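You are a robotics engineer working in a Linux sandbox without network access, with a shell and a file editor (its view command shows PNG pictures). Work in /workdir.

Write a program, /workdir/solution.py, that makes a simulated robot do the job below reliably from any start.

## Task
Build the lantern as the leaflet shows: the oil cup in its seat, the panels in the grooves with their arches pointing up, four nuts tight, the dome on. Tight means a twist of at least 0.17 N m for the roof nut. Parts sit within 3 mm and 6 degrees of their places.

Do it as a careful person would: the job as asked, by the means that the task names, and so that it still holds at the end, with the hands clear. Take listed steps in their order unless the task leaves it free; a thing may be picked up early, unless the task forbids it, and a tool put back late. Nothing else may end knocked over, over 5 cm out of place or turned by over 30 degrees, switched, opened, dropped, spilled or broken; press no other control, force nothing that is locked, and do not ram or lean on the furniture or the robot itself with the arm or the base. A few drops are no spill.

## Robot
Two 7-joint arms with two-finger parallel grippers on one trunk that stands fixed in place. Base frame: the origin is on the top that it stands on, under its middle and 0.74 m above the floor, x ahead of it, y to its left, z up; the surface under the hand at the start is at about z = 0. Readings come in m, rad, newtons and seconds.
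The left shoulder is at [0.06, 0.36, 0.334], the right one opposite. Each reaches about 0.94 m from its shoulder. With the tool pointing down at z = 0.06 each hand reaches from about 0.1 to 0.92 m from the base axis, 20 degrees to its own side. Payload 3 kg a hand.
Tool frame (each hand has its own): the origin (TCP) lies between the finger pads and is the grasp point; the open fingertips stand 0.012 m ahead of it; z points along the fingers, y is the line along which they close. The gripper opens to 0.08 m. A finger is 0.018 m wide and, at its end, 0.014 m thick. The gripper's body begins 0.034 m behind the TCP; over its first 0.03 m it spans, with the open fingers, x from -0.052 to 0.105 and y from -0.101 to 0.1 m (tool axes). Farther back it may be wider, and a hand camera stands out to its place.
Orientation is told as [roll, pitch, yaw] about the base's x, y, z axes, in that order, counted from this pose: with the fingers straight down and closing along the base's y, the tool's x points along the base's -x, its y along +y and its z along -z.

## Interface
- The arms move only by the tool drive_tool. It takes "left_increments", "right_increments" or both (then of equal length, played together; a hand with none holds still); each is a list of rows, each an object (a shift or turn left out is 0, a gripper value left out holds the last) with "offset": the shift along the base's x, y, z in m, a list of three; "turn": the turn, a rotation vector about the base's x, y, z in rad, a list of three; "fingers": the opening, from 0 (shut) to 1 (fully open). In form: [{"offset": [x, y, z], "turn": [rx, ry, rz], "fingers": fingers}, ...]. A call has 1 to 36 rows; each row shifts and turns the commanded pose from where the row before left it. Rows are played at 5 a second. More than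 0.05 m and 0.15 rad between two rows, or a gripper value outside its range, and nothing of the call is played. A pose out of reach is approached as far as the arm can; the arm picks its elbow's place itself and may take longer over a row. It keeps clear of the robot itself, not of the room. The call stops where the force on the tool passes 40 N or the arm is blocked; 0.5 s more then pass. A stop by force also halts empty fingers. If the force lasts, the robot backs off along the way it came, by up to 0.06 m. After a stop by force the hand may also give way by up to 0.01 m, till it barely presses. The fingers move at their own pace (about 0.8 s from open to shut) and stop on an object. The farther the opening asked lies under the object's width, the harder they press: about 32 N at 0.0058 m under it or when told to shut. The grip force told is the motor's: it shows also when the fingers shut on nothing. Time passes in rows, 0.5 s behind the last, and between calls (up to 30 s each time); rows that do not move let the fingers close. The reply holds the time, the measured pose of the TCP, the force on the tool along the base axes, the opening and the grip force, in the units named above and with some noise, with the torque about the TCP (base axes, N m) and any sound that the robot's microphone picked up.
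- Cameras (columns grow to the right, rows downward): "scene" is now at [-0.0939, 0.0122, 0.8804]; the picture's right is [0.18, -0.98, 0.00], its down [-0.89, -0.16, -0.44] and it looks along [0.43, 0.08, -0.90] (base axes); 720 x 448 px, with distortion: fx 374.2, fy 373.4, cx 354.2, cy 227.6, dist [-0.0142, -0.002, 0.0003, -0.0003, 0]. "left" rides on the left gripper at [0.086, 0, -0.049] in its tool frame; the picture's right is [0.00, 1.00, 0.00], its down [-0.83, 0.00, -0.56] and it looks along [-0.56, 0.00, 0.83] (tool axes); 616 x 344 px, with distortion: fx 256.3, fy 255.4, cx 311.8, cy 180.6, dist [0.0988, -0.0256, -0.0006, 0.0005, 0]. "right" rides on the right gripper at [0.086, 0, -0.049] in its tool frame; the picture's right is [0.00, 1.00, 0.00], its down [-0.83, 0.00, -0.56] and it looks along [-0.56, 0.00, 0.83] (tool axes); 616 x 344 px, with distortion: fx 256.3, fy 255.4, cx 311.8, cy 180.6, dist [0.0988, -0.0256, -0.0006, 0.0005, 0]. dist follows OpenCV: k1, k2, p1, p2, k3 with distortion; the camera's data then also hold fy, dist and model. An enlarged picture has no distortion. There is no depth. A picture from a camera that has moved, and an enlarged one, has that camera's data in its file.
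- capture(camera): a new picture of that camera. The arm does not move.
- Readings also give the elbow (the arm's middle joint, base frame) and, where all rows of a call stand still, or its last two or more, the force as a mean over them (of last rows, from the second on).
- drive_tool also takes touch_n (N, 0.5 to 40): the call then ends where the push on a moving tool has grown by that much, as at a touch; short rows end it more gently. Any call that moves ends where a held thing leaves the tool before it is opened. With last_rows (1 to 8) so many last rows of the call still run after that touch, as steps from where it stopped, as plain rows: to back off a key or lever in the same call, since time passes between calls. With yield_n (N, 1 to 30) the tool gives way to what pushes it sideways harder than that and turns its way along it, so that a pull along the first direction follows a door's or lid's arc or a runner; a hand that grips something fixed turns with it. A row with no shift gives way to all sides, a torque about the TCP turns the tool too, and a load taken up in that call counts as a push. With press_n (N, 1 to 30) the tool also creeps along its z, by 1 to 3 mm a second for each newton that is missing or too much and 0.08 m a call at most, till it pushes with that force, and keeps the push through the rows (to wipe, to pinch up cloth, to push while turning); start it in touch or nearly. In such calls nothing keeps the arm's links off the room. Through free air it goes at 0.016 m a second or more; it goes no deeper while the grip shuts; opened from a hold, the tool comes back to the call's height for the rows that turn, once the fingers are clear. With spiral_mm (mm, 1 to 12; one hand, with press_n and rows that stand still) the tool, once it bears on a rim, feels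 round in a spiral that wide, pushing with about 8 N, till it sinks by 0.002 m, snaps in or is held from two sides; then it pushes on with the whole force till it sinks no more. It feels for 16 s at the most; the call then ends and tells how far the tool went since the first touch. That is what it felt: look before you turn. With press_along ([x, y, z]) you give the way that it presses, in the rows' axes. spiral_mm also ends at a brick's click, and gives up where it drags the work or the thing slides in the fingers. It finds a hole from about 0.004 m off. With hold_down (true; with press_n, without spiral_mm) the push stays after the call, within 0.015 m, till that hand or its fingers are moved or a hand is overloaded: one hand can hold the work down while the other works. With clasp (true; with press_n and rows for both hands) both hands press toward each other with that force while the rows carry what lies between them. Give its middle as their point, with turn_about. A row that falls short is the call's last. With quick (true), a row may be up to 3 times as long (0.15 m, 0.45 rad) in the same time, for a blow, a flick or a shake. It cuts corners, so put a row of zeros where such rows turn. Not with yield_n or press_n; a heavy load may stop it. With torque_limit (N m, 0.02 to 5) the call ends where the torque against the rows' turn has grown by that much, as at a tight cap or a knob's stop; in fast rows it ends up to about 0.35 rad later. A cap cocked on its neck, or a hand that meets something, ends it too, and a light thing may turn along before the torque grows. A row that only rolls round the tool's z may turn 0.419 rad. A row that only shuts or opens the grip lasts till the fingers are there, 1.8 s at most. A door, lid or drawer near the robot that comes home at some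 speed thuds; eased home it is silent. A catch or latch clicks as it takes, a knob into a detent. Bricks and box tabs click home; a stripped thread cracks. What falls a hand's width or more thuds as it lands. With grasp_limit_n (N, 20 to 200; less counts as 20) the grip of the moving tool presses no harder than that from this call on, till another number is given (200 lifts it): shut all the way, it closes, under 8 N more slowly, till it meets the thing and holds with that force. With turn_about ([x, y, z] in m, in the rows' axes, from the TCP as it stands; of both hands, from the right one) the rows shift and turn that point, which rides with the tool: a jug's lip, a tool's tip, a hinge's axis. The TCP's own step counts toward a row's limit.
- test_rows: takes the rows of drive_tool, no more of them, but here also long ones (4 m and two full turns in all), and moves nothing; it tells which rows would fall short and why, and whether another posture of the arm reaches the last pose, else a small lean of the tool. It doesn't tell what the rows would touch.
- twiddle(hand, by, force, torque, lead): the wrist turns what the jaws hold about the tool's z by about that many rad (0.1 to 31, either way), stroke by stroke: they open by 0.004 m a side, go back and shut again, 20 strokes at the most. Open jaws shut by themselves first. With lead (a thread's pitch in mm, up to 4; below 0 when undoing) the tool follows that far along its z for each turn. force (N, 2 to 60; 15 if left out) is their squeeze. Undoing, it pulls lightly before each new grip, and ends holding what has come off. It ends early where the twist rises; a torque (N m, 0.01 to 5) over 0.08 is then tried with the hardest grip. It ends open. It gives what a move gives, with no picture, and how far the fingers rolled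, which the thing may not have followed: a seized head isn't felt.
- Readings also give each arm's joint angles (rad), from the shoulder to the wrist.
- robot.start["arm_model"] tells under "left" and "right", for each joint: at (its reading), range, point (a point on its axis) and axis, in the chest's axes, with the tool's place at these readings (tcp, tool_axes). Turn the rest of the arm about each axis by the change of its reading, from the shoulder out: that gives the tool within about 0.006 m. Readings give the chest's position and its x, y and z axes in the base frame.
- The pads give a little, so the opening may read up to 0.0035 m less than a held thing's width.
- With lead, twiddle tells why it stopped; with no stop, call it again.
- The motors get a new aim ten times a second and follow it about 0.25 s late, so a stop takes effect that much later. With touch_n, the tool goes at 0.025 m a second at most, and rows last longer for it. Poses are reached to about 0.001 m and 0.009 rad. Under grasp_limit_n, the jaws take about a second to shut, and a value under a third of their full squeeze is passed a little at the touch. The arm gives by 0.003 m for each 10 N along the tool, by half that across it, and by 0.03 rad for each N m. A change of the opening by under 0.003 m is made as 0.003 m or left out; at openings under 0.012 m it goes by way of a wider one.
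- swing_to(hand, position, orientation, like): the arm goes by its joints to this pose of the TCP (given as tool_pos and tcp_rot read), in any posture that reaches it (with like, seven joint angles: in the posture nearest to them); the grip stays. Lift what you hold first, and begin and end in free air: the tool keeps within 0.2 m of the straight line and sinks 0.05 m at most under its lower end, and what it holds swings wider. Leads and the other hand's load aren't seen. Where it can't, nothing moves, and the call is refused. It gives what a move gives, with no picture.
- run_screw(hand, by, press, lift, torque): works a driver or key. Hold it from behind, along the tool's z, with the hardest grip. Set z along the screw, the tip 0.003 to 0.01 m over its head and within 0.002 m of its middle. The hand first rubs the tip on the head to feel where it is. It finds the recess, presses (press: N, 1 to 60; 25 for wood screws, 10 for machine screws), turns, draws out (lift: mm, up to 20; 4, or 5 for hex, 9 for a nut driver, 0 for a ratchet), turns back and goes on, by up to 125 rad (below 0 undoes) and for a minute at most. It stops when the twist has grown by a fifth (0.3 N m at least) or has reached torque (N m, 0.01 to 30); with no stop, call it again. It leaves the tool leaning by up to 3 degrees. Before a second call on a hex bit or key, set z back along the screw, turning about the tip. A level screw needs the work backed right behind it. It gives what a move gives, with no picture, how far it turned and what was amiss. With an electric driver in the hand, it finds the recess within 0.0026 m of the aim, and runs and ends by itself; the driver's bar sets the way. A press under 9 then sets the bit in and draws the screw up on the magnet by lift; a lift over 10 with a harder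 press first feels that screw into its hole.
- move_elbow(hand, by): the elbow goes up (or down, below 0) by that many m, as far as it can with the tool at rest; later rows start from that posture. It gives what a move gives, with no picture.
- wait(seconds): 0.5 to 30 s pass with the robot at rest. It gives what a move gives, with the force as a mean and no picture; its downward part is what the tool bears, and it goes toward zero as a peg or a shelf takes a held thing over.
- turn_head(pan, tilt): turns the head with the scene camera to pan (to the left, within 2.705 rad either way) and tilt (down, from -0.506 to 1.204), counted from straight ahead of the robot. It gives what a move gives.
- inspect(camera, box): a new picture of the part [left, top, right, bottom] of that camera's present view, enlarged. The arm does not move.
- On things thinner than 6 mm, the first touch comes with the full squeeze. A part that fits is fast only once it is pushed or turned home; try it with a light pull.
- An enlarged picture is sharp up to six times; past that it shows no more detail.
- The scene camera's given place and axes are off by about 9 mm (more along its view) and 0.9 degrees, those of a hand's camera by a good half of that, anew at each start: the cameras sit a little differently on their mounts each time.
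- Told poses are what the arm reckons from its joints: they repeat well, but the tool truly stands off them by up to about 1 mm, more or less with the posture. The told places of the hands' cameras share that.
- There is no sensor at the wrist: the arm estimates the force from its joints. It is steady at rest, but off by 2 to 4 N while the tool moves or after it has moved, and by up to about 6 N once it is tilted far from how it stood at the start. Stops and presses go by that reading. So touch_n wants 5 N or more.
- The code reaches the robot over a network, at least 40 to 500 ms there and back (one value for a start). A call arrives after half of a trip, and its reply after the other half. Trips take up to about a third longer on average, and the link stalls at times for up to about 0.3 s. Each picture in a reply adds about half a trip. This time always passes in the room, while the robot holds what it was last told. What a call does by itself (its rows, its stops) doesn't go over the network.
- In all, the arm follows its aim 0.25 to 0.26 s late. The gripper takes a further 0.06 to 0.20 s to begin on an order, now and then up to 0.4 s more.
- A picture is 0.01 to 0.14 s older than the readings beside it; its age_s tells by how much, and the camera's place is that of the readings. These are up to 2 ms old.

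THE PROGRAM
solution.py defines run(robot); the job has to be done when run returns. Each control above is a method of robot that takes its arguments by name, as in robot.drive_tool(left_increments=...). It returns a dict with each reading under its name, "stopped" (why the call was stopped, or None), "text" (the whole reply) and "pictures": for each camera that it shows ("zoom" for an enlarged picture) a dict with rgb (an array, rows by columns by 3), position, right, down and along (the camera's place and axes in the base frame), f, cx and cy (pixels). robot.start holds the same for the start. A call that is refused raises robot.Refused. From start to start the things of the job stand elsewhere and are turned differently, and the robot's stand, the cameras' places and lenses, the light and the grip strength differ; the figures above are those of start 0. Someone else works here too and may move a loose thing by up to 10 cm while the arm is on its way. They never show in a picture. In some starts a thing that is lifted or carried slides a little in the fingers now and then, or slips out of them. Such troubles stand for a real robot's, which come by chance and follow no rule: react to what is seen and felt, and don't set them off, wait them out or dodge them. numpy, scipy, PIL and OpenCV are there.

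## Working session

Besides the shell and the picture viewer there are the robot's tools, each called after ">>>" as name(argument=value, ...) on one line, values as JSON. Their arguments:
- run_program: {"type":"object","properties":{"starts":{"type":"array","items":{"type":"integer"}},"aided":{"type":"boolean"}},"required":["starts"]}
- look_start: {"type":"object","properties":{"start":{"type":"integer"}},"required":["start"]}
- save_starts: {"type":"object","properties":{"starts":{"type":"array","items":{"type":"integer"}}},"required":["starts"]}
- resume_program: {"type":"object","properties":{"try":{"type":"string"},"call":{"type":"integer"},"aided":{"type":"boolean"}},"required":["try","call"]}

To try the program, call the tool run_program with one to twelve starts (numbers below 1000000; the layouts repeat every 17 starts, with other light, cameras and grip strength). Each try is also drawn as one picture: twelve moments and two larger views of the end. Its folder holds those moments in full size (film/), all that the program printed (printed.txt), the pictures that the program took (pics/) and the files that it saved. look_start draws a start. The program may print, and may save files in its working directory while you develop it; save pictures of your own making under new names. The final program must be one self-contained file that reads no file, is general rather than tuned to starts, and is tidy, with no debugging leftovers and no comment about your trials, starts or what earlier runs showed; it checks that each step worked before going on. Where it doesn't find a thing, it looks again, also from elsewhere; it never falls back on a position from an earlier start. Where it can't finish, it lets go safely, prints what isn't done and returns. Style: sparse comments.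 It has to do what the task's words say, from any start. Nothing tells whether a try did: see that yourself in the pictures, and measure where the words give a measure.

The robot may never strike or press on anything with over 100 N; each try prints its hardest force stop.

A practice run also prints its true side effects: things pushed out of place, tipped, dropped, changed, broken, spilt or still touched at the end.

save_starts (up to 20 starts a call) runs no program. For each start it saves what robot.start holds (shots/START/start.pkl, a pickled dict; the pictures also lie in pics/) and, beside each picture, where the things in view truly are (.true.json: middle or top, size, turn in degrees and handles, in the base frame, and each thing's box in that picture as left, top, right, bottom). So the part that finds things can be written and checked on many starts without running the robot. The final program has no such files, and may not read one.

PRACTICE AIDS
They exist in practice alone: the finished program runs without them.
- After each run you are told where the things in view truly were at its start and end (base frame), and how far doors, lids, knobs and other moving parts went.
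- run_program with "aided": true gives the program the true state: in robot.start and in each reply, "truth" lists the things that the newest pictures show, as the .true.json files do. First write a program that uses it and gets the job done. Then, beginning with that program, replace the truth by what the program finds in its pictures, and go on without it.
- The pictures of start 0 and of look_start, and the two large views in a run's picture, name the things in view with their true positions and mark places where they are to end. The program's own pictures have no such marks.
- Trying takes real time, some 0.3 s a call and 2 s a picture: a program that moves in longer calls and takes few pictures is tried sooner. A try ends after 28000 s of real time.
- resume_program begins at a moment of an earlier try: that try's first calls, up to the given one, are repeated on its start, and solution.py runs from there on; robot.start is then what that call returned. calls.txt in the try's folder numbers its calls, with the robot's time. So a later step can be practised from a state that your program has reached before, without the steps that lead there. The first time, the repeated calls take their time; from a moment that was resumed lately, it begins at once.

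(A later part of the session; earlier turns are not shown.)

```bash
cd /workdir; ls runs | tail -8; ./sum.sh runs/044_start{75,76,77,78}; cat dev/faults.py
```

```text
041_start73
041_start74
042_start64
043_start64
044_start75
044_start76
044_start77
044_start78
== runs/044_start75
24:lay_down nut | 24:fetch nut | 39:FAULT nut [315. -47.  15.] | 41:!the held thing left the tool (injected) | 52:seek nut | 92:!the nut is not where it was | 95:seek nut | 112:lay_down nut | 126:FAULT nut [272. -34.  13.] | 131:!the nut is not where it was | 135:seek nut | 154:lay_down nut | 172:lay_down nut | 192:lay_down nut | 362:FAULT post [ 373. -218.   20.] | 364:!the held thing left the tool (injected) | 422:FAULT panel [ 442. -280.  136.] | 423:HEARD drive_tool thud | 424:!the held thing left the tool (injected) | 428:seek panel | 456:FAULT panel [457. 252. 112.] | 457:HEARD drive_tool thud | 458:!the held thing left the tool (injected) | 463:seek panel | 517:FAULT panel [494. 267. 111.] | 518:HEARD drive_tool thud | 519:!the held thing left the tool (injected) | 524:seek panel | T5 | T4 | T5 | T4 | T5 | T4 | T4 | T4 | 887:FAULT dome [ 295. -407.   70.] | 889:!the held thing left the tool (injected) | 894:seek dome | 946:END cpu 269.374319195
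== runs/044_start76
24:lay_down nut | 39:FAULT nut [595.   9.  42.] | 41:!the held thing left the tool (injected) | 46:seek nut | 85:lay_down nut | 85:fetch nut | 101:FAULT nut [584. -68. 306.] | 102:HEARD drive_tool thud | 103:!the held thing left the tool (injected) | 107:seek nut | 126:lay_down nut | 126:fetch nut | 126:lay_down nut | 126:fetch nut | 126:lay_down nut | 126:fetch nut | 150:seek nut | 169:lay_down nut | 189:lay_down nut | 189:fetch nut | 189:lay_down nut | 189:fetch nut | 231:lay_down nut | 231:fetch nut | 231:lay_down nut | 231:fetch nut | 247:FAULT cup [354.   9.  45.] | 249:!the held thing left the tool (injected) | 254:seek cup | 367:FAULT post [132. 131. 112.] | 368:HEARD drive_tool thud | 369:!the held thing left the tool (injected) | 373:seek post | 402:REFUSED swing_to | 414:post 9.5 | felt -1.5 | 463:FAULT panel [373.  48. 110.] | 464:HEARD drive_tool thud | 465:!the held thing left the tool (injected) | 470:seek panel | 565:FAULT panel [383. 222. 111.] | 566:HEARD drive_tool thud | 567:!the held thing left the tool (injected) | 572:seek panel | 619:doubt_posts | 619:straighten post | 705:panel 56.3 | 715:panel 55.8 | 725:panel 55.8 | 727:!the panel does not go into its place | 743:panel 54.7 | 790:seek panel | 850:FAULT roof [ 597. -148.   80.] | 852:!the held thing left the tool (injected) | 857:seek roof | T5 | T1 | 952:lay_down nut | 952:fetch nut | 952:lay_down nut | 952:fetch nut | 952:clear_round nut | 952:rake nut | 952:!no hand can bring the nut to its place | 955:lay_down nut | 955:fetch nut | 955:lay_down nut | 955:fetch nut | 955:clear_round nut | 955:rake nut | 955:!no hand can bring the nut to its place | 957:lay_down nut | 957:fetch nut | 957:lay_down nut | 957:fetch nut | 957:clear_round nut | 957:rake nut | 957:!no hand can bring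 the nut to its place | 959:lay_down nut | 959:fetch nut | 959:lay_down nut | 959:fetch nut | 959:clear_round nut | 959:rake nut | 959:!no hand can bring the nut to its place | 961:lay_down nut | 961:fetch nut | 961:lay_down nut | 961:fetch nut | 961:clear_round nut | 961:rake nut | 961:!no hand can bring the nut to its place | 963:lay_down nut | 963:fetch nut | 963:lay_down nut | 963:fetch nut | 963:clear_round nut | 963:rake nut | 963:!no hand can bring the nut to its place | 965:lay_down nut | 965:fetch nut | 965:lay_down nut | 965:fetch nut | 965:clear_round nut | 965:rake nut | 965:!no hand can bring the nut to its place | 967:lay_down nut | 967:fetch nut | 967:lay_down nut | 967:fetch nut | 967:clear_round nut | 967:rake nut | 967:!no hand can bring the nut to its place | 969:lay_down nut | 969:fetch nut | 969:lay_down nut | 969:fetch nut | 969:clear_round nut | 969:rake nut | 969:!no hand can bring the nut to its place | 971:lay_down nut | 971:fetch nut | 971:lay_down nut | 971:fetch nut | 971:clear_round nut | 971:rake nut | 971:!no hand can bring the nut to its place | 973:lay_down nut | 973:fetch nut | 973:lay_down nut | 973:fetch nut | 973:clear_round nut | 973:rake nut | 973:!no hand can bring the nut to its place | 975:lay_down nut | 975:fetch nut | 975:lay_down nut | 975:fetch nut | 975:clear_round nut | 975:rake nut | 975:!no hand can bring the nut to its place | 975:not finished: too many troubles in one step | 978:not done: a nut is not in its place | 978:not done: a dome is not in its place | 978:END cpu 384.318266976
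== runs/044_start77
37:FAULT nut [280. -80.  32.] | 39:!the held thing left the tool (injected) | 44:seek nut | 62:lay_down nut | 81:lay_down nut | 96:FAULT nut [608. 155.  13.] | 101:!the nut is not where it was | 105:seek nut | 122:lay_down nut | 230:FAULT cup [564. -41.   7.] | 232:!the held thing left the tool (injected) | 342:FAULT post [366. 106.  25.] | 344:!the held thing left the tool (injected) | 356:seek post | 414:FAULT panel [393. 273.  18.] | 416:!the held thing left the tool (injected) | 471:FAULT panel [473. 277. 110.] | 472:HEARD drive_tool thud | 473:!the held thing left the tool (injected) | 478:seek panel | 582:STOP drive_tool stopped in row 1 (left hand): the force on the tool passed its limit at 40 | T5 | T1 | T4 | T1 | T4 | T3 | T5 | T1 | 821:FAULT dome [ 243. -238.   70.] | 823:!the held thing left the tool (injected) | 828:seek dome | 874:END cpu 252.866268814
== runs/044_start78
37:HEARD swing_to thud | 37:!stopped (left hand): the held thing left the tool | 37:FAULT nut [497. 312. 102.] | 43:seek nut | 62:lay_down nut | 81:lay_down nut | 91:!stopped in row 4 (left hand): the held thing left the tool | 96:seek nut | 119:lay_down nut | 162:lay_down nut | 162:fetch nut | 184:seek nut | 243:lay_down nut | 372:FAULT post [319.  55.  43.] | 374:!the held thing left the tool (injected) | 379:seek post | 421:post 8.8 | felt -0.5 | 443:FAULT post [238. 191.  18.] | 445:!the held thing left the tool (injected) | 460:post 12.0 | felt 11.5 | 461:post 11.5 | 470:post 11.8 | felt 10.7 | 471:post 10.7 | 480:post 10.9 | felt 10. | 481:post 10.0 | 483:!the post does not go into its place | 497:post 7.6 | felt -2.6 | 498:post -2.6 | 537:FAULT panel [550. 149. 111.] | 538:HEARD drive_tool thud | 539:!the held thing left the tool (injected) | 544:seek panel | 657:FAULT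 roof [508.  10.  50.] | 659:!the held thing left the tool (injected) | 664:seek roof | 693:!stopped in row 2 (left hand): the held thing left the tool | 698:seek roof | 751:!stopped in row 2 (left hand): the held thing left the tool | 756:seek nut | T5 | T1 | T5 | T1 | 889:FAULT nut [220. -41.  45.] | 891:!the held thing left the tool (injected) | 896:seek nut | T5 | T1 | 984:FAULT nut [325. -32. 169.] | 986:!the held thing left the tool (injected) | 991:seek nut | 1064:lay_down nut | 1064:fetch nut | 1087:seek nut | 1106:lay_down nut | T4 | T1 | 1203:FAULT dome [ 409. -154.   12.] | 1205:!the held thing left the tool (injected) | 1227:END cpu 410.302847432

# ---- development: let parts go on purpose to exercise the recovery
_F=dict(rg=np.random.default_rng(int(_time.time())),due=None,count={})
_ODDS={'cup':.6,'post':.5,'panel':.5,'roof':.5,'nut':.15,'dome':.6}; _SPAN=(1,9)
_call2=Cell.call
def call(self,name,**k):
    arm=next((a for a in self.arms if a.load and (k.get('hand')==a.name or a.name+'_increments' in k)),None); rg=_F['rg']
    if arm and name in('drive_tool','swing_to'):
        t=arm.load[0]
        if _F.get('thing') is not t:
            _F['thing']=t; _F['due']=rg.integers(*_SPAN) if rg.random()<_ODDS[t.kind] and not _F['count'].get(t) else None
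        if _F['due'] is not None:
            _F['due']-=1
            if _F['due']<0:
                key=arm.name+'_increments'; _F['due']=None; _F['count'][t]=1
                if name=='drive_tool' and any('offset' in r for r in k[key]): _call2(self,name,**{**k,key:k[key][:rg.integers(1,len(k[key])+1)]})
                _log('## FAULT',t.kind,(t.pose[:3,3]/MM).round())
                _call2(self,'drive_tool',**{key:[{'fingers':min(1,(arm.opening+.004)/.08)}]+[{}]*3})
                r=dict(_call2(self,'drive_tool',**{key:[{'fingers':0}]})); r['stopped']='the held thing left the tool (injected)'; return r
    elif not any(a.load for a in self.arms): _F['thing']=None
    return _call2(self,name,**k)
Cell.call=call
```

```bash
cd /workdir; wc src/*; cat src/a_math.py src/b_shapes.py
```

```text
    69    233   1775 src/a_math.py
   219   1598  11333 src/b_shapes.py
   395   2719  23312 src/c_vision.py
   303   1931  16354 src/d_arm.py
   157    906   8078 src/e_cell.py
   380   2693  22288 src/f_job.py
   530   2880  26375 src/g_job.py
  2053  12960 109515 total
"""Builds the lantern: oil cup, posts, panels, roof, nuts, dome.

Poses are 4 x 4 matrices in the base frame. Parts are found and measured by fitting their
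shapes to the hand cameras' pictures; arm, grasp and posture are chosen with a collision model.
"""
from collections import namedtuple
from itertools import product

import cv2
import numpy as np
from numpy.linalg import inv, norm
from scipy.sparse.csgraph import dijkstra
from scipy.spatial import ConvexHull
from scipy.spatial.distance import cdist
from scipy.spatial.transform import Rotation

MM = 0.001
DEG = np.pi / 180
SAME = np.eye(4)
FINGERS_DOWN = np.diag([-1., 1., -1., 1.])
RANDOM = np.random.default_rng(0)


class Trouble(Exception):
    """A step did not go as it should."""


def shift(x=0., y=0., z=0.):
    pose = np.eye(4)
    pose[:3, 3] = x, y, z
    return pose


def spin(x=0., y=0., z=0.):
    pose = np.eye(4)
    pose[:3, :3] = Rotation.from_rotvec([x, y, z]).as_matrix()
    return pose


def frame(position, axes):
    pose = shift(*position)
    pose[:3, :3] = Rotation.from_matrix(np.transpose(axes)).as_matrix()
    return pose


def apply(pose, points):
    return points @ pose[:3, :3].T + pose[:3, 3]


def unit(vectors):
    return vectors / np.maximum(norm(vectors, axis=-1, keepdims=True), 1e-12)


def gap(start, goal):
    """Shift and rotation vector that lead from one pose to another."""
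    turn = goal[..., :3, :3] @ np.swapaxes(start[..., :3, :3], -1, -2)
    return goal[..., :3, 3] - start[..., :3, 3], Rotation.from_matrix(turn).as_rotvec()


def heading(vector):
    return np.arctan2(vector[1], vector[0])


def tilt_of(tools):
    return np.arccos(np.clip(-tools[..., 2, 2], -1, 1))


def turns(count):
    return [spin(z=2 * np.pi * k / count) for k in range(count)]


# ---------------------------------------------------------------- shapes (given in mm)

def circle(count=24):
    angle = np.arange(count) * 2 * np.pi / count
    return np.c_[np.cos(angle), np.sin(angle)] * 2 / (1 + np.cos(np.pi / count))


def oblong(x=1., y=1., corner=0.):
    """Outline with these half widths and rounded corners."""
    steps = np.linspace(0, np.pi / 2, 5) if corner else np.zeros(1)
    signs = (1, 1), (-1, 1), (-1, -1), (1, -1)
    return np.array([(sx * (x - corner) + corner * np.cos(a), sy * (y - corner) + corner * np.sin(a))
                     for k, (sx, sy) in enumerate(signs) for a in steps + k * np.pi / 2])


def slab(outline, low, high, place=SAME):
    return outline, [(0, low), (1, low), (1, high), (0, high)], place


def pit(outline, size, top, depth, x, y):
    return outline, [(1.2 * size, top), (size, top), (size, top - depth)], shift(x * MM, y * MM)


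class Shape:
    """Edges and convex pieces of lofts: outlines scaled along a profile of (scale, z)."""

    def __init__(self, *lofts, bulk=(), rounded=False):
        edges, self.pieces = [], []
        for outline, profile, place in lofts:
            rings = apply(place, MM * np.array([np.c_[outline * s, [z] * len(outline)] for s, z in profile]))
            ahead = np.roll(rings, -1, 1)
            faces = unit(np.cross((ahead - rings)[1:] + (ahead - rings)[:-1], np.diff(rings, axis=0)))
            edges.append(np.stack([rings[1:-1], ahead[1:-1], faces[:-1], faces[1:]], 2))
            edges.append(np.stack([rings[:-1], rings[1:], faces, np.roll(faces, 1, 1)], 2))
            self.pieces += [np.vstack(rings[k:k + 2]) for k in range(len(profile) - 1)
                            if profile[k + 1][1] > profile[k][1]]
        self.edges = np.vstack([part.reshape(-1, 4, 3) for part in edges])
        self.sharp = (np.sum(self.edges[:, 2] * self.edges[:, 3], 1) < np.cos(33 * DEG)) & (not rounded)
        self.planes = [np.unique(ConvexHull(piece).equations.round(6), axis=0) for piece in self.pieces]
        self.points = np.vstack(self.pieces)
        # Rounded boxes for collision checks: half widths, corner radius, bottom, top.
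        self.bulk = MM * np.array(bulk, float).reshape(-1, 5)


CORNERS = [(-41, -41), (41, -41), (41, 41), (-41, 41)]
GROOVED = np.array([(-7, -7), (7, -7), (7, -1.8), (3.3, -1.8), (3.3, 1.8), (7, 1.8), (7, 7), (1.8, 7),
                    (1.8, 3.3), (-1.8, 3.3), (-1.8, 7), (-7, 7)])
PANE = np.array([(-35, 0), (35, 0), (37, 4), (37, 91), (-37, 91), (-37, 4)])
DIAMOND = np.array([(4, 0), (0, 4), (-4, 0), (0, -4)])
FOOT = oblong(), [(0, 0), (2.85, 0), (4.35, 1.5), (4.35, 11)], SAME
STUD = circle(16), [(3, 103), (3, 114), (2, 115), (0, 115)], SAME
SHAPES = {
    'base': Shape(slab(oblong(55, 55, 6.4), 2.5, 13),
                  (circle(), [(14.7, 13), (14.7, 18), (12.4, 18), (12.4, 13)], SAME),
                  *[pit(oblong(), 4.75, 13, 10, *corner) for corner in CORNERS],
                  bulk=[(55, 55, 7, 0, 13), (15, 15, 15, 0, 18)]),
    'cup': Shape((circle(), [(0, 0), (8.5, 0), (10.9, 1.6), (10.9, 7.2), (18.7, 13.9), (20, 26.4), (17.7, 26.4),
                             (17, 15)], SAME), bulk=[(20, 20, 20, 0, 30)]),
    'post': Shape(FOOT, slab(GROOVED, 11, 103), STUD, bulk=[(7, 7, 0, 0, 103), (3, 3, 3, 0, 115)]),
    'post ends': Shape(FOOT, STUD),
    'piercings': Shape(*[(DIAMOND, [(1.2, 1.2), (1, 1.2), (1, -1.2), (1.2, -1.2)],
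                          shift(6.06 * MM * column, 0, (80 - 8.37 * row) * MM) @ spin(x=90 * DEG))
                         for row in range(6, 9) for column in (-4, -3, -2, 2, 3, 4) if (row + column) % 2 == 0],
                       slab(PANE, -1.2, 1.2, spin(x=90 * DEG))),
    'panel': Shape(slab(PANE, -1.2, 1.2, spin(x=90 * DEG)), bulk=[(37, 2, 0, 0, 91)]),
    'roof': Shape(slab(oblong(55, 55, 6.4), 0, 3.2),
                  (circle(32), [(33, 3.2), (27, 9.2), (27, 17.7), (24.8, 17.7), (24.8, 9)], SAME),
                  *[pit(circle(12), 3.85, 3.2, 3, *corner) for corner in CORNERS],
                  bulk=[(55, 55, 7, 0, 3), (27, 27, 27, 0, 18)]),
    'nut': Shape((circle(), [(0, 0), (8.6, 0), (8.6, 3), (12.3, 5), (12.2, 17), (4.7, 25), (4.7, 28),
                             (0.5, 34), (0, 34)], SAME), bulk=[(12.5, 12.5, 12.5, 0, 33.5)], rounded=True),
    'dome': Shape((circle(), [(0, 0), (23, 0), (23, 7), (27.3, 7), (27.3, 9), (25, 10.5), (27.9, 18), (28.6, 23),
                              (27.6, 28.5), (20.8, 40), (17.4, 44), (5, 52.5), (5, 54), (7.5, 57), (7.5, 66), (2, 70),
                              (0.6, 78), (0, 78)], SAME),
                  bulk=[(28.5, 28.5, 28.5, 0, 45), (8, 8, 8, 0, 78)], rounded=True),
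    'post rack': Shape(slab(oblong(100, 25), 0, 17), bulk=[(100, 25, 0, 0, 17)]),
    'panel rack': Shape(slab(oblong(50, 75), 0, 22), bulk=[(50, 75, 0, 0, 22)]),
    'leaflet': Shape(slab(np.array([(0, 0), (193, 0), (96.5, 265)]), 0, 420, spin(x=90 * DEG))),
    'finger': Shape(slab(oblong(9.5, 7.5), -8, 12, shift(y=7 * MM)), slab(oblong(11, 11), -36, -8, shift(y=17 * MM))),
}
RACKED = {'post rack': ('post', [shift(x * MM, 0, 6 * MM) for x in (-78, -26, 26, 78)]),
          'panel rack': ('panel', [shift(0, y * MM, 6 * MM) for y in (-60, -20, 20, 60)])}
# Where the parts belong in the base's frame.
PLACES = {'cup': [shift(z=13 * MM) @ yaw for yaw in turns(24)],
          'post': [side @ shift(-41 * MM, -41 * MM, 2 * MM) for side in turns(4)],
          'panel': [side @ shift(0, -41 * MM, 13 * MM) @ flip for side in turns(4) for flip in turns(2)],
          'roof': [shift(z=105 * MM) @ yaw for yaw in turns(4)],
          'nut': [side @ shift(-41 * MM, -41 * MM, 108 * MM) @ yaw for side in turns(4) for yaw in turns(24)],
          'dome': [shift(z=116 * MM) @ yaw for yaw in turns(24)]}
LEANS = np.array([spin(x, y) for x, y in product(np.linspace(-0.24, 0.24, 25), repeat=2)])
GROOVE_TOPS = MM * np.array([(5, 0, 103), (0, 5, 103)])
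NOTCH_EDGES = MM * np.array([[(4.3, y, 103), (6.4, y, 103)] for y in (-1.8, 1.8)])
LANTERN = 0.055, 0.055, 0, 0, 0.145
ROUND = 'cup', 'nut', 'dome'


def grounded(kind, pose):
    """The same attitude of a part, standing on the table over the origin."""
    points = apply(pose, SHAPES[kind].points)
    return shift(*-(points.min(0) + points.max(0))[:2] / 2, -points[:, 2].min()) @ pose


# The attitudes that a part can rest in on the table; the first is the one it is laid down in.
RESTS = {kind: [grounded(kind, spin(y=tilt * DEG) @ spin(z=(kind == 'panel') * np.pi / 2)) for tilt in tilts]
         for kind, tilts in (('cup', (84, 0, 180)), ('post', (90, 0)), ('panel', (90,)), ('roof', (0, 180, 160)),
                             ('nut', (93, 0, 123)), ('dome', (100, 0)))}
LYING = {kind: rests[0] for kind, rests in RESTS.items() if kind != 'roof'}
# The turns about its axis after which a part is taken for the same.
SPINS = {'post': turns(4), 'panel': turns(2), 'roof': turns(4), **dict.fromkeys(ROUND, turns(24))}
# What tells a part's head from its foot, and the turns that leave the rest of it much the same.
MARKS = {'post': ('post ends', [shift(z=0.057) @ spin(y=angle) @ shift(z=-0.057) for angle in (0, np.pi)]),
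         'panel': ('piercings', [shift(z=0.0455) @ spin(y=angle) @ shift(z=-0.0455) for angle in (0, np.pi)])}
# Edges of a pad of the open hand in the tool frame; they tell how the camera sits on its mount.
PAD_EDGES = MM * np.array([
    (7.8, 49.5, 11.6, 7.5, 41.1, 11.7), (9.8, 49.1, 8, 9.7, 49.2, -3),
    (9.2, 47.6, -5.5, -1.8, 47.7, -5.5), (-2.5, 40, 12.8, -6.3, 39.9, 11.7),
    (-7.5, 39.9, 9.6, -8.1, 40, 6.2), (-7.7, 39.8, 0.6, -7.7, 39.9, -4.4),
    (-7.6, 47.5, -5.1, -7.5, 42, -5)]).reshape(-1, 2, 3)


class Thing:
    """A part. Its place is relative to what holds it: a rack, the base, an arm, or nothing."""

    def __init__(self, kind, place=SAME, holder=None):
        self.kind, self.shape, self.load, self.holder = kind, SHAPES[kind], [], None
        self.attach(holder, place)
        if kind in RACKED:
            content, slots = RACKED[kind]
            for slot in slots:
                Thing(content, slot, self)

    @property
    def pose(self):
        return self.place if self.holder is None else self.holder.pose @ self.place

    def attach(self, holder, place):
        if self.holder is not None:
            self.holder.load.remove(self)
        if holder is not None:
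            holder.load.append(self)
        self.holder, self.place = holder, place

    def move(self, pose):
        self.place = pose if self.holder is None else inv(self.holder.pose) @ pose

    def boxes(self):
        return [(self.pose, box) for box in self.shape.bulk]

    def family(self):
        return [self] + [member for thing in self.load for member in thing.family()]


def upright(thing):
    return thing.pose[2, 2] > 0.95


def lying(thing, rest):
    """The pose of a part, turned about its axis till it lies as a rest pose does."""
    pose, up = thing.pose, rest[2, :3]
    spins = [spin(z=heading(pose[2]) - heading(up))] if thing.kind in ROUND else SPINS[thing.kind]
    return max((pose @ turn for turn in spins), key=lambda pose: pose[2, :3] @ up)


def levelled(pose, rest):
    """The rest pose on the table under a pose that is nearly in it."""
    spot = pose @ inv(rest)
    return shift(*spot[:2, 3]) @ spin(z=heading(spot[:3, 0])) @ rest


def squared(place):
    """A place in the tool frame, corrected so that the part's faces lie flat on the pads."""
    normal = place[:3, np.abs(place[1, :3]).argmax()]
    place = spin(*np.cross(normal * np.sign(normal[1]), [0, 1, 0])) @ place
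    return shift(y=-place[1, 3]) @ place


def resting(thing):
    """The rest pose on the table that a part is nearly in, if any."""
    for rest in RESTS[thing.kind]:
        pose = lying(thing, rest) if abs(rest[2, 2]) < 0.99 else thing.pose
        way, turn = gap(pose, levelled(pose, rest))
        if norm(way) < 0.004 and norm(turn) < 0.12:
            return levelled(pose, rest)


def vacant(places, holder, thing):
    """Those of a holder's places that no other thing of this kind takes."""
    others = [other for other in holder.load if other.kind == thing.kind and other is not thing]
    return [place for place in places if all(norm((place - other.place)[:2, 3]) > 0.02 for other in others)]


def cloud(things):
    return np.vstack([apply(thing.pose, thing.shape.points) for thing in things])


def box_gaps(points, pose, box):
    """How far points lie beside and over or under a rounded box."""
    x, y, corner, low, high = box
    a, b, c = (pose[:3, :3].T @ (points - pose[:3, 3]).reshape(-1, 3).T).reshape(3, *points.shape[:-1])
    side = np.hypot(np.maximum(abs(a) - (x - corner), 0), np.maximum(abs(b) - (y - corner), 0)) - corner
    return np.maximum(side, 0), np.maximum(np.maximum(low - c, c - high), 0)


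def distance(points, boxes):
    nearest = np.full(points.shape[:-1], np.inf)
    for pose, box in boxes:
        nearest = np.minimum(nearest, np.hypot(*box_gaps(points, pose, box)))
    return nearest


def height(points, boxes):
    """Height of the table, or of the upright boxes, at these places."""
    tops = np.zeros(points.shape[:-1])
    for pose, box in boxes:
        if pose[2, 2] > 0.95:
            tops = np.maximum(tops, (box_gaps(points, pose, box)[0] == 0) * (pose[2, 3] + box[4]))
    return tops
```

```bash
cd /workdir; cat src/c_vision.py
```

```text
# ---------------------------------------------------------------- vision

def blur(image, sigma):
    return cv2.GaussianBlur(image, (0, 0), sigma)


def grow(mask, pixels):
    size = 2 * int(abs(pixels)) + 1
    disc = cv2.getStructuringElement(cv2.MORPH_ELLIPSE, (size, size))
    return (cv2.dilate if pixels > 0 else cv2.erode)(mask.astype(np.uint8), disc) > 0


def spread_over(sizes, count):
    """Even samples of pieces of these sizes: each one's piece, and how far along it it lies."""
    marks = (np.arange(count) + 0.5) * sizes.sum() / max(count, 1)
    index, part = np.divmod(np.interp(marks, np.r_[0, np.cumsum(sizes)], np.arange(len(sizes) + 1)), 1)
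    return index.astype(int), part


class View:
    """An enlarged (and so undistorted) picture with the pose of its camera."""

    def __init__(self, picture, pose):
        self.pose, self.focal = pose, picture['f']
        self.centre = np.array([picture['cx'], picture['cy']]) - 0.5
        self.size = np.array(picture['rgb'].shape[1::-1])
        self.rgb = picture['rgb'].astype(np.float32)
        self.image = np.sqrt(blur(self.rgb, 0.8) + 8)
        self.fingers, self.wood, self.grains = [], np.zeros(2), {}

    def project(self, points):
        local = (points - self.pose[:3, 3]) @ self.pose[:3, :3]
        return local[..., :2] / np.maximum(local[..., 2:], 0.01) * self.focal + self.centre

    def ground(self, pixels, z=0.):
        rays = np.insert((pixels - self.centre) / self.focal, 2, 1, -1) @ self.pose[:3, :3].T
        return self.pose[:3, 3] + rays * (z - self.pose[2, 3]) / np.minimum(rays[..., 2:], -1e-3)

    def shows(self, pixels, border=4):
        return np.all((pixels > border) & (pixels < self.size - 1 - border), -1)

    def scale(self, point):
        """Pixels to the metre at that point."""
        return self.focal / max((point - self.pose[:3, 3]) @ self.pose[:3, 2], 0.01)

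    def outline(self, things, scale=1., pad=0):
        """Mask of what the things cover."""
        mask = np.zeros(np.round(self.size[::-1] * scale).astype(int) + 2 * pad, np.uint8)
        for thing in things:
            pose = thing.pose
            for piece in thing.shape.pieces:
                pixels = (np.clip(self.project(apply(pose, piece)), -5000, 5000) + 0.5) * scale - 0.5 + pad
                cv2.fillConvexPoly(mask, cv2.convexHull((8 * pixels).astype(np.int32)), 1, shift=3)
        return mask > 0

    def tints(self):
        level = np.log(blur(self.rgb, 1.) + 10)
        return level[..., :2] - level[..., 1:]

    def masks(self):
        """Where the picture shows brass or pale wood, and where the dark table."""
        red, yellow = np.moveaxis(self.tints() - self.wood, 2, 0)
        brass = yellow - 0.8 * red > 0.13
        brass &= yellow > 0
        glint = self.rgb.min(2) > 200
        brass |= glint & grow(brass, 6)
        return brass, ~brass & (red > -0.13)

    def grain(self, sigma):
        """Direction of the picture's edges as cosine and sine of twice the angle."""
        if not self.grains:
            dx, dy = (cv2.Sobel(self.image, -1, *order, scale=1 / 8) for order in ((1, 0), (0, 1)))
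            xx, yy, xy = (dx * dx).mean(2), (dy * dy).mean(2), (dx * dy).mean(2)
            self.grains[0] = np.dstack([xx - yy, 2 * xy]) / (xx + yy + 0.04)[..., None]
        if sigma not in self.grains:
            self.grains[sigma] = blur(self.grains[0], sigma)
        return self.grains[sigma]

    def hidden(self, points, things):
        eye, hidden = self.pose[:3, 3], np.zeros(len(points), bool)
        for thing in things + self.fingers:
            back = inv(thing.pose)
            start, rays = apply(back, eye), (points - eye) @ back[:3, :3].T
            for planes in thing.shape.planes:
                slope = rays @ planes[:, :3].T
                cut = -(planes[:, :3] @ start + planes[:, 3] + 0.15 * MM) / np.where(slope == 0, 1e-12, slope)
                hidden |= np.where(slope < 0, cut, 0).max(1) < np.where(slope >= 0, cut, 1).min(1)
        return hidden

    def contour(self, things, others=(), count=500):
        """Points on the visible edges of the things, and the edges' directions."""
        ends = []
        for thing in things:
            pose, edges = thing.pose, thing.shape.edges
            sight = apply(inv(pose), self.pose[:3, 3]) - edges[:, 0]
            front = np.einsum('ekd,ed->ek', edges[:, 2:], sight) > 0
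            ends.append(apply(pose, edges[np.where(thing.shape.sharp, front.any(1), front.sum(1) == 1), :2]))
        points, ways = self.dots(np.vstack(ends), 4 * count)
        seen = np.flatnonzero(~self.hidden(points, list(things) + list(others)))
        seen = seen[::len(seen) // count + 1]
        return points[seen], ways[seen]

    def dots(self, ends, count):
        lengths = norm(np.diff(self.project(ends), axis=1)[:, 0], axis=1).clip(1e-6, 2000)
        index, part = spread_over(lengths, int(lengths.sum() / 2.5))
        start, end = ends[index].swapaxes(0, 1)
        points = start + part[:, None] * (end - start)
        keep = np.flatnonzero(self.shows(self.project(points)))
        keep = keep[::len(keep) // count + 1]
        return points[keep], unit(end - start)[keep]

    def motion(self, points, ways, axes, spread):
        """Pixels, edge normals and how the pixels move with each of the six freedoms."""
        pixels, local = self.project(points), apply(inv(axes), points)
        moves = [np.tile(axis, (len(points), 1)) for axis in np.eye(3)] + [np.cross(axis, local) for axis in np.eye(3)]
        rates = [(self.project(points + 1e-5 * move @ axes[:3, :3].T) - pixels) * 1e5 for move in moves]
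        normals = unit(self.project(points + 1e-5 * ways) - pixels) @ [[0, -1], [1, 0]]
        return pixels, normals, np.stack(rates, 2) * spread

    def search(self, pixels, normals, rates):
        """The move within the spread that lays most of the contour on edges of its direction."""
        pixels, normals, rates = (part[::len(pixels) // 200 + 1] for part in (pixels, normals, rates))
        twice = np.c_[normals[:, 0] ** 2 - normals[:, 1] ** 2, 2 * normals.prod(1)].astype(np.float32)
        span = np.sqrt(np.mean(np.einsum('nd,ndk->nk', normals, rates) ** 2, 0)) + 1e-9
        moves = np.vstack([np.zeros(6), RANDOM.uniform(-1, 1, (2500, 6))])
        for sigma in (6, 3, 1.5, 1):
            if sigma > 1 and sigma > span.max() / 4:
                continue
            for _ in range(2):
                spots = (pixels + (moves @ rates.reshape(-1, 6).T).reshape(len(moves), -1, 2)).astype(np.float32)
                score = np.einsum('mnd,nd->m', cv2.remap(self.grain(sigma), spots, None, cv2.INTER_LINEAR), twice)
                best = moves[np.argsort(-score * (1 - 0.02 * np.sum(moves ** 2, 1)))[:40]]
                jitter = RANDOM.normal(size=(800, 6)) * np.minimum(0.7 * sigma / span, 0.3)
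                moves = np.vstack([best, np.clip(np.tile(best, (20, 1)) + jitter, -1, 1)])
        return moves[0]

    def snap(self, pixels, normals, window):
        """Distance along each normal to the picture's edge, and that edge's weight."""
        steps = np.arange(-window - 1, window + 1.1, 0.5)
        line = pixels[:, None] + steps[:, None] * normals[:, None]
        side = (normals @ [[0, 1], [-1, 0]])[:, None]
        values = sum(cv2.remap(self.image, (line + k * side).astype(np.float32), None, cv2.INTER_LINEAR,
                               borderMode=cv2.BORDER_REPLICATE) for k in (-1.5, 0, 1.5)) / 3
        slope = np.sqrt(np.mean((values[:, 2:] - values[:, :-2]) ** 2, 2))
        before, here, after = slope[:, :-2], slope[:, 1:-1], slope[:, 2:]
        peaks = here * ((here >= before) & (here >= after))
        at = np.arange(len(pixels)), np.argmax(peaks * np.exp(-(steps[2:-2] / window) ** 2), 1)
        fine = (before - after)[at] / np.minimum((before + after - 2 * here)[at], -1e-6)
        return steps[2:-2][at[1]] + 0.25 * np.clip(fine, -1, 1), peaks[at] ** 2 / (peaks[at] ** 2 + 0.02)

    def align(self, points, ways, axes, spread, search=True):
        """The move that lays a contour on the picture, and the share of it that finds an edge.

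        The spread bounds the shifts along and the turns about the given axes.
        """
        if len(points) < 30:
            return SAME, 0.
        state = self.search(*self.motion(points, ways, axes, spread)) if search else np.zeros(6)
        grain = max(1., 0.15 * MM * self.scale(points.mean(0)))
        for window in (3, 3, 2, 2, 2, 0):
            move = axes @ shift(*(state * spread)[:3]) @ spin(*(state * spread)[3:]) @ inv(axes)
            if window:
                pixels, normals, rates = self.motion(apply(move, points), ways @ move[:3, :3].T, axes, spread)
                error, weight = self.snap(pixels, normals, window * grain)
                weight = weight * self.shows(pixels) * np.exp(-(error / (0.7 * window * grain)) ** 2)
                rows = np.einsum('nd,ndk->nk', normals, rates)
                prior = 20 * grain ** 2
                state = state + np.linalg.solve(rows.T * weight @ rows + prior * np.eye(6),
                                                rows.T @ (weight * error) - prior * state)
        return move, float(weight.mean())

    def fit(self, thing, axes, spread, others=()):
        """Moves the thing to where the picture shows it; tells how well it fits there."""
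        things = [member for member in thing.family() if member is thing or thing.kind != 'panel rack']
        others = [other for other in {*others, *thing.family()} if other not in things]
        for search in (True, False):
            move, support = self.align(*self.contour(things, others), axes, np.array(spread), search)
            thing.move(move @ thing.pose)
            axes = move @ axes
        return support

    def evidence(self, known):
        """1 where the picture shows a part that is not a known one, -1 where the table, else 0."""
        brass, table = self.masks()
        margin = 2 + 0.003 * self.scale(self.ground(self.size / 2))
        return (brass & ~grow(self.outline(known), margin)) - table.astype(np.float32) * ~self.outline(self.fingers)

    def blobs(self, known):
        """Bounds, middle and size in square metres of the unexplained things on the table."""
        evidence = self.evidence(known)
        count, labels, stats, middles = cv2.connectedComponentsWithStats(grow(evidence > 0, 1).astype(np.uint8))
        for label in 1 + np.argsort(-stats[1:, 4]):
            area = stats[label, 4] / self.scale(self.ground(middles[label], 0.015)) ** 2
            around = grow(labels == label, 6) & ~grow(labels == label, 2) if area > 2e-4 else None
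            if around is not None and np.mean(evidence[around] < 0) > 0.35:
                yield np.array([stats[label, :2], stats[label, :2] + stats[label, 2:4]]), middles[label], area

    def match(self, thing, middle, evidence, scale, pad):
        """Slides a thing over the table to where its outline covers the most of a blob."""
        centre = cloud(thing.family()).mean(0)
        for _ in range(2):
            step = self.ground(middle, centre[2]) - centre
            thing.move(shift(*step) @ thing.pose)
            centre = centre + step
            mask = self.outline(thing.family(), scale, pad)
            left, top, width, height = cv2.boundingRect(grow(mask, 3).astype(np.uint8))
            if not mask.any():
                return -np.inf
            stencil = (1.5 * mask - 0.5 * grow(mask, 3))[top:top + height, left:left + width]
            score = cv2.matchTemplate(evidence, stencil.astype(np.float32), cv2.TM_CCORR)
            rows, columns = np.indices(score.shape)
            score[np.hypot(rows - top, columns - left) > 40] = -np.inf
            _, best, _, (column, row) = cv2.minMaxLoc(score)
            middle = middle + np.array([column - left, row - top]) / scale
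        thing.move(shift(*(self.ground(middle, centre[2]) - centre)) @ thing.pose)
        return best

    def identify(self, middle, wanted, known):
        """Which of the wanted things a blob shows best, and its pose; None if it shows none."""
        evidence, pad = self.evidence(known), 40
        scale = min(1., 550 / self.scale(self.ground(middle, 0.015)))
        small = np.pad(cv2.resize(evidence, None, fx=scale, fy=scale, interpolation=cv2.INTER_AREA), pad)
        found = []
        for thing in {thing.kind: thing for thing in wanted}.values():
            before = thing.pose
            for rest in [SAME] * (thing.kind not in MARKS) + [LYING['nut']] * (thing.kind == 'nut'):
                tried, period = [], 360 if thing.load or rest is not SAME else 90 * (thing.kind not in ROUND)
                for yaw in np.arange(0, period or 1, 15):
                    thing.move(spin(z=yaw * DEG) @ rest)
                    tried.append((self.match(thing, middle, small, scale, pad), thing.pose))
                for _, pose in sorted(tried, key=lambda pair: -pair[0])[:2]:
                    thing.move(pose)
                    mask, whole = self.outline(thing.family()), self.shows(self.project(cloud(thing.family())), -15).all()
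                    if whole and evidence[mask].sum() > 0.4 * mask.sum():
                        axes = shift(*cloud([thing]).mean(0))
                        support = self.fit(thing, axes, [0.008, 0.008, 0, 0, 0, 0.25 * bool(period)], known)
                        mask = self.outline(thing.family())
                        around = evidence[grow(mask, 5 / scale) & ~grow(mask, 2 / scale)]
                        merit = support * evidence[mask].mean() * np.mean(around <= 0)
                        found.append((merit * np.sqrt(mask.sum()) * (merit > 0.33), thing, thing.pose, merit, support))
            thing.move(before)
        self.found = found
        best = max(found, key=lambda entry: entry[0], default=(0,))
        return best[1:3] if best[0] > 0 else None


class Search:
    """Finds a fallen part, however it lies, in several views of one place."""

    def __init__(self, views, thing, known):
        self.views, self.thing, self.known, self.maps = views, thing, known, []
        shape = thing.shape
        self.middle = (shape.points.min(0) + shape.points.max(0)) / 2
        lengths = norm(shape.edges[:, 1] - shape.edges[:, 0], axis=1)
        index, part = spread_over(lengths, 400 if thing.kind in ROUND else 80)
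        edges, self.sharp = shape.edges[index].astype(np.float32), shape.sharp[index]
        self.points = (edges[:, 0] + part[:, None] * (edges[:, 1] - edges[:, 0]) - self.middle).astype(np.float32)
        self.ways, self.normals = unit(edges[:, 1] - edges[:, 0]), edges[:, 2:]
        hull = ConvexHull(shape.points)
        corners = shape.points[hull.simplices] - self.middle
        index, _ = spread_over(norm(np.cross(*(corners[:, 1:] - corners[:, :1]).swapaxes(0, 1)), axis=1), 120)
        self.skin = np.einsum('nk,nkd->nd', RANDOM.dirichlet([1, 1, 1], len(index)), corners[index]).astype(np.float32)
        self.facing = hull.equations[index, :3].astype(np.float32)
        for view in views:
            pixels = 0.004 * view.scale(view.ground(view.size / 2))
            explained = np.zeros(view.size[::-1], bool)
            explained[tuple(view.project(view.contour(known, count=4000)[0]).round().astype(int).T[::-1])] = True
            explained = grow(explained, 0.3 * pixels + 1) | grow(view.outline(view.fingers), pixels)
            evidence, (brass, _) = view.evidence(known), view.masks()
            body = np.minimum(1.5 * evidence, -0.5 * ~(brass | view.outline(known + view.fingers)))
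            body[grow(grow(evidence > 0, 0.6 * pixels), -0.6 * pixels)] = 1
            self.maps.append((np.dstack([view.grain(0) * ~explained[..., None], body]).astype(np.float32), explained))

    def score(self, axes, middles, sigma):
        """How well edges and body agree with the pictures, blurred by sigma, for many poses."""
        total, some = 0, slice(None, None, 1 + 2 * (sigma > 0.0045 and len(self.points) > 100))
        for view, (image, _) in zip(self.views, self.maps):
            pixels = max(1., sigma * view.scale(middles.mean(0)))
            turn = (axes.swapaxes(1, 2) @ view.pose[:3, :3]).astype(np.float32)
            place = ((middles - view.pose[:3, 3]) @ view.pose[:3, :3]).astype(np.float32)[:, None]

            def sample(points, layers, outside=0):
                local = points @ turn + place
                flat = local[..., :2] / np.maximum(local[..., 2:], 0.01)
                spots = (flat * view.focal + view.centre).astype(np.float32)
                return flat, cv2.remap(layers, spots, None, cv2.INTER_LINEAR, borderValue=outside)

            points = self.points[some]
            flat, values = sample(points, blur(image[..., :2], pixels) * np.float32(0.8 * pixels))
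            ways = self.ways[some] @ turn
            dx, dy = np.moveaxis(ways[..., :2] - flat * ways[..., 2:], 2, 0)
            eye = -(place @ turn.swapaxes(1, 2))[:, 0]
            a, b = (eye @ normal.T > np.sum(normal * points, 1) for normal in self.normals[some].swapaxes(0, 1))
            length = np.hypot(dx, dy) + 1e-6
            seen = np.where(self.sharp[some], a | b, a ^ b) * length
            agree = ((dy * dy - dx * dx) * values[..., 0] - 2 * dx * dy * values[..., 1]) / length ** 2
            total += np.sum(seen * agree.clip(-1, 1), 1) / (seen.sum(1) + 1)
            covered = sample(self.skin, blur(image[..., 2], 0.6 * pixels), -0.5)[1]
            total += 2 * np.mean(covered * np.abs(unit(eye) @ self.facing.T), 1)
        return total

    def likeliest(self, poses):
        return poses[self.score(poses[:, :3, :3], (poses @ shift(*self.middle))[:, :3, 3], 0.002).argmax()]

    def likely_spots(self, spot, count, doubt):
        """Places near the spot where the views show something new, or, with the weight doubt, can't tell."""
        spots = np.r_[spot[:2], 0] + RANDOM.normal(0, 0.06, (60000, 3))
        spots[:, 2], weights = abs(spots[:, 2]), 1e-9
        for view, (image, _) in zip(self.views, self.maps):
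            pixels = view.project(spots)
            columns, rows = np.clip(pixels, 0, view.size - 1).astype(int).T
            weights *= np.interp(image[rows, columns, 2], [-1, 0, 1], [0.003, doubt, 1]) * (0.02 + view.shows(pixels))
        return RANDOM.choice(spots, count, p=weights / weights.sum()) + RANDOM.normal(0, 0.004, (count, 3))

    def scatter(self, middles, boxes):
        """Random ways to lie at these places, on the table or on other things."""
        count, rests = len(middles), np.array(RESTS[self.thing.kind])[:, :3, :3]
        spreads = RANDOM.choice([0, 0.1, 0.3, 1.2], count)[:, None]
        axes = (Rotation.from_rotvec(RANDOM.uniform(0, 2 * np.pi, (count, 1)) * [0, 0, 1])
                * Rotation.from_rotvec(spreads * RANDOM.normal(size=(count, 3)))).as_matrix() @ RANDOM.choice(rests, count)
        points = self.skin[::3] @ axes.swapaxes(1, 2) + middles[:, None]
        rises = height(points, boxes) - points[..., 2]
        lowest = rises[np.arange(count), points[..., 2].argmin(1)]
        return axes, middles + np.outer(np.where(np.arange(count) % 2, lowest, rises.max(1)), [0, 0, 1])

    def candidates(self, spot, boxes):
        """A few distinct poses that fit the pictures."""
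        found, levers = [], np.sqrt(np.sum(self.points ** 2, 1)[:, None] - self.points ** 2).max(0)
        for doubt in (0.01, 0.1, 1):
            axes, middles = self.scatter(self.likely_spots(spot, 12000, doubt), boxes)
            for sigma in MM * np.array([6, 5, 4, 3, 2.5, 2, 1.5, 1.2, 1, 0.8]):
                sunk = np.maximum(-(self.points @ axes[:, 2].T + middles[:, 2]).min(0) - 0.002, 0)
                order = np.argsort(100 * sunk - self.score(axes, middles, sigma))
                niches = np.c_[middles / 0.012, 1.5 * axes[:, :, 2]].round()[order]
                best = order[np.sort(np.unique(niches, axis=0, return_index=True)[1])[:int(1.5e4 * sigma)]]
                leaders = [frame(middles[k], axes[k].T) @ shift(*-self.middle) for k in best[:4]]
                best = np.tile(np.r_[best, order[:15]], (30, 1))
                steps = sigma * RANDOM.normal(size=(*best.shape, 6)) * RANDOM.uniform(0.2, 1.5, (*best.shape, 1))
                steps[0] = 0
                best, steps = best.ravel(), steps.reshape(-1, 6)
                axes = axes[best] @ Rotation.from_rotvec(steps[:, 3:] / levers).as_matrix()
                middles = middles[best] + steps[:, :3]
            found += leaders
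        return found

    def merit(self, pose, play):
        """Fits the part within this play of a pose; tells how well the pictures show it there."""
        thing, turn = self.thing, play / np.abs(self.points).max()
        thing.move(pose)
        for view in self.views * 2:
            spread = np.array([play] * 3 + [turn] * 2 + [turn * (thing.kind not in ROUND)])
            move, _ = view.align(*view.contour([thing], self.known, 250), thing.pose @ shift(*self.middle), spread, False)
            thing.move(move @ thing.pose)
        weights, covered, union = [np.zeros(60)], 0, 30
        for view, (image, explained) in zip(self.views, self.maps):
            points, ways = view.contour([thing], self.known, 2000)
            if len(points):
                pixels, normals, _ = view.motion(points, ways, SAME, np.zeros(6))
                error, weight = view.snap(pixels, normals, 2)
                fresh = ~explained[tuple(pixels.round().astype(int).T[::-1])]
                weights.append((weight * np.exp(-(error / 1.5) ** 2))[fresh])
                mask = view.outline([thing])
                near = grow(mask, 0.008 * view.scale(thing.pose[:3, 3]))
                covered += image[..., 2][mask].sum()
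                union += np.sum(mask | near & (image[..., 2] > 0))
        self.parts = np.concatenate(weights).mean(), covered / union
        return np.concatenate(weights).mean() + 0.5 * covered / union + 0.1 * (resting(thing) is not None)


def turn_right_way(views, thing, known):
    """Swaps head and foot of a post or panel if its marks say so; tells whether they did."""
    kind, flips = MARKS[thing.kind]
    others, supports = [other for other in known if other is not thing], []
    for flip in flips:
        marks = Thing(kind, thing.pose @ flip)
        supports.append(sum(view.align(*view.contour([marks], others + [thing]), marks.pose,
                                       MM * np.array([0.5, 0.5, 1, 0, 0, 0]))[1] for view in views))
    thing.move(thing.pose @ flips[np.argmax(supports)])
    return np.argmax(supports) > 0


def find_grooves(view, post):
    """Turns a post by quarters till its grooves lie as the notches in its top; tells whether it had to."""
    votes = np.zeros(4)
    for k, side in enumerate(turns(4)):
        points, ways = view.dots(apply(post.pose @ side, NOTCH_EDGES), 100)
        seen = ~view.hidden(points, [post])
        if seen.sum() > 0.6 * len(points):
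            pixels, normals, _ = view.motion(points[seen], ways[seen], SAME, np.zeros(6))
            votes[k] = np.mean(view.snap(pixels, normals, max(1.5, 0.5 * MM * view.scale(points[0])))[1] ** 5) - 0.6
    quarter = np.argmax(votes + np.roll(votes, -1) + [0.1, 0, 0, 0])
    post.move(post.pose @ turns(4)[quarter])
    return quarter > 0
```

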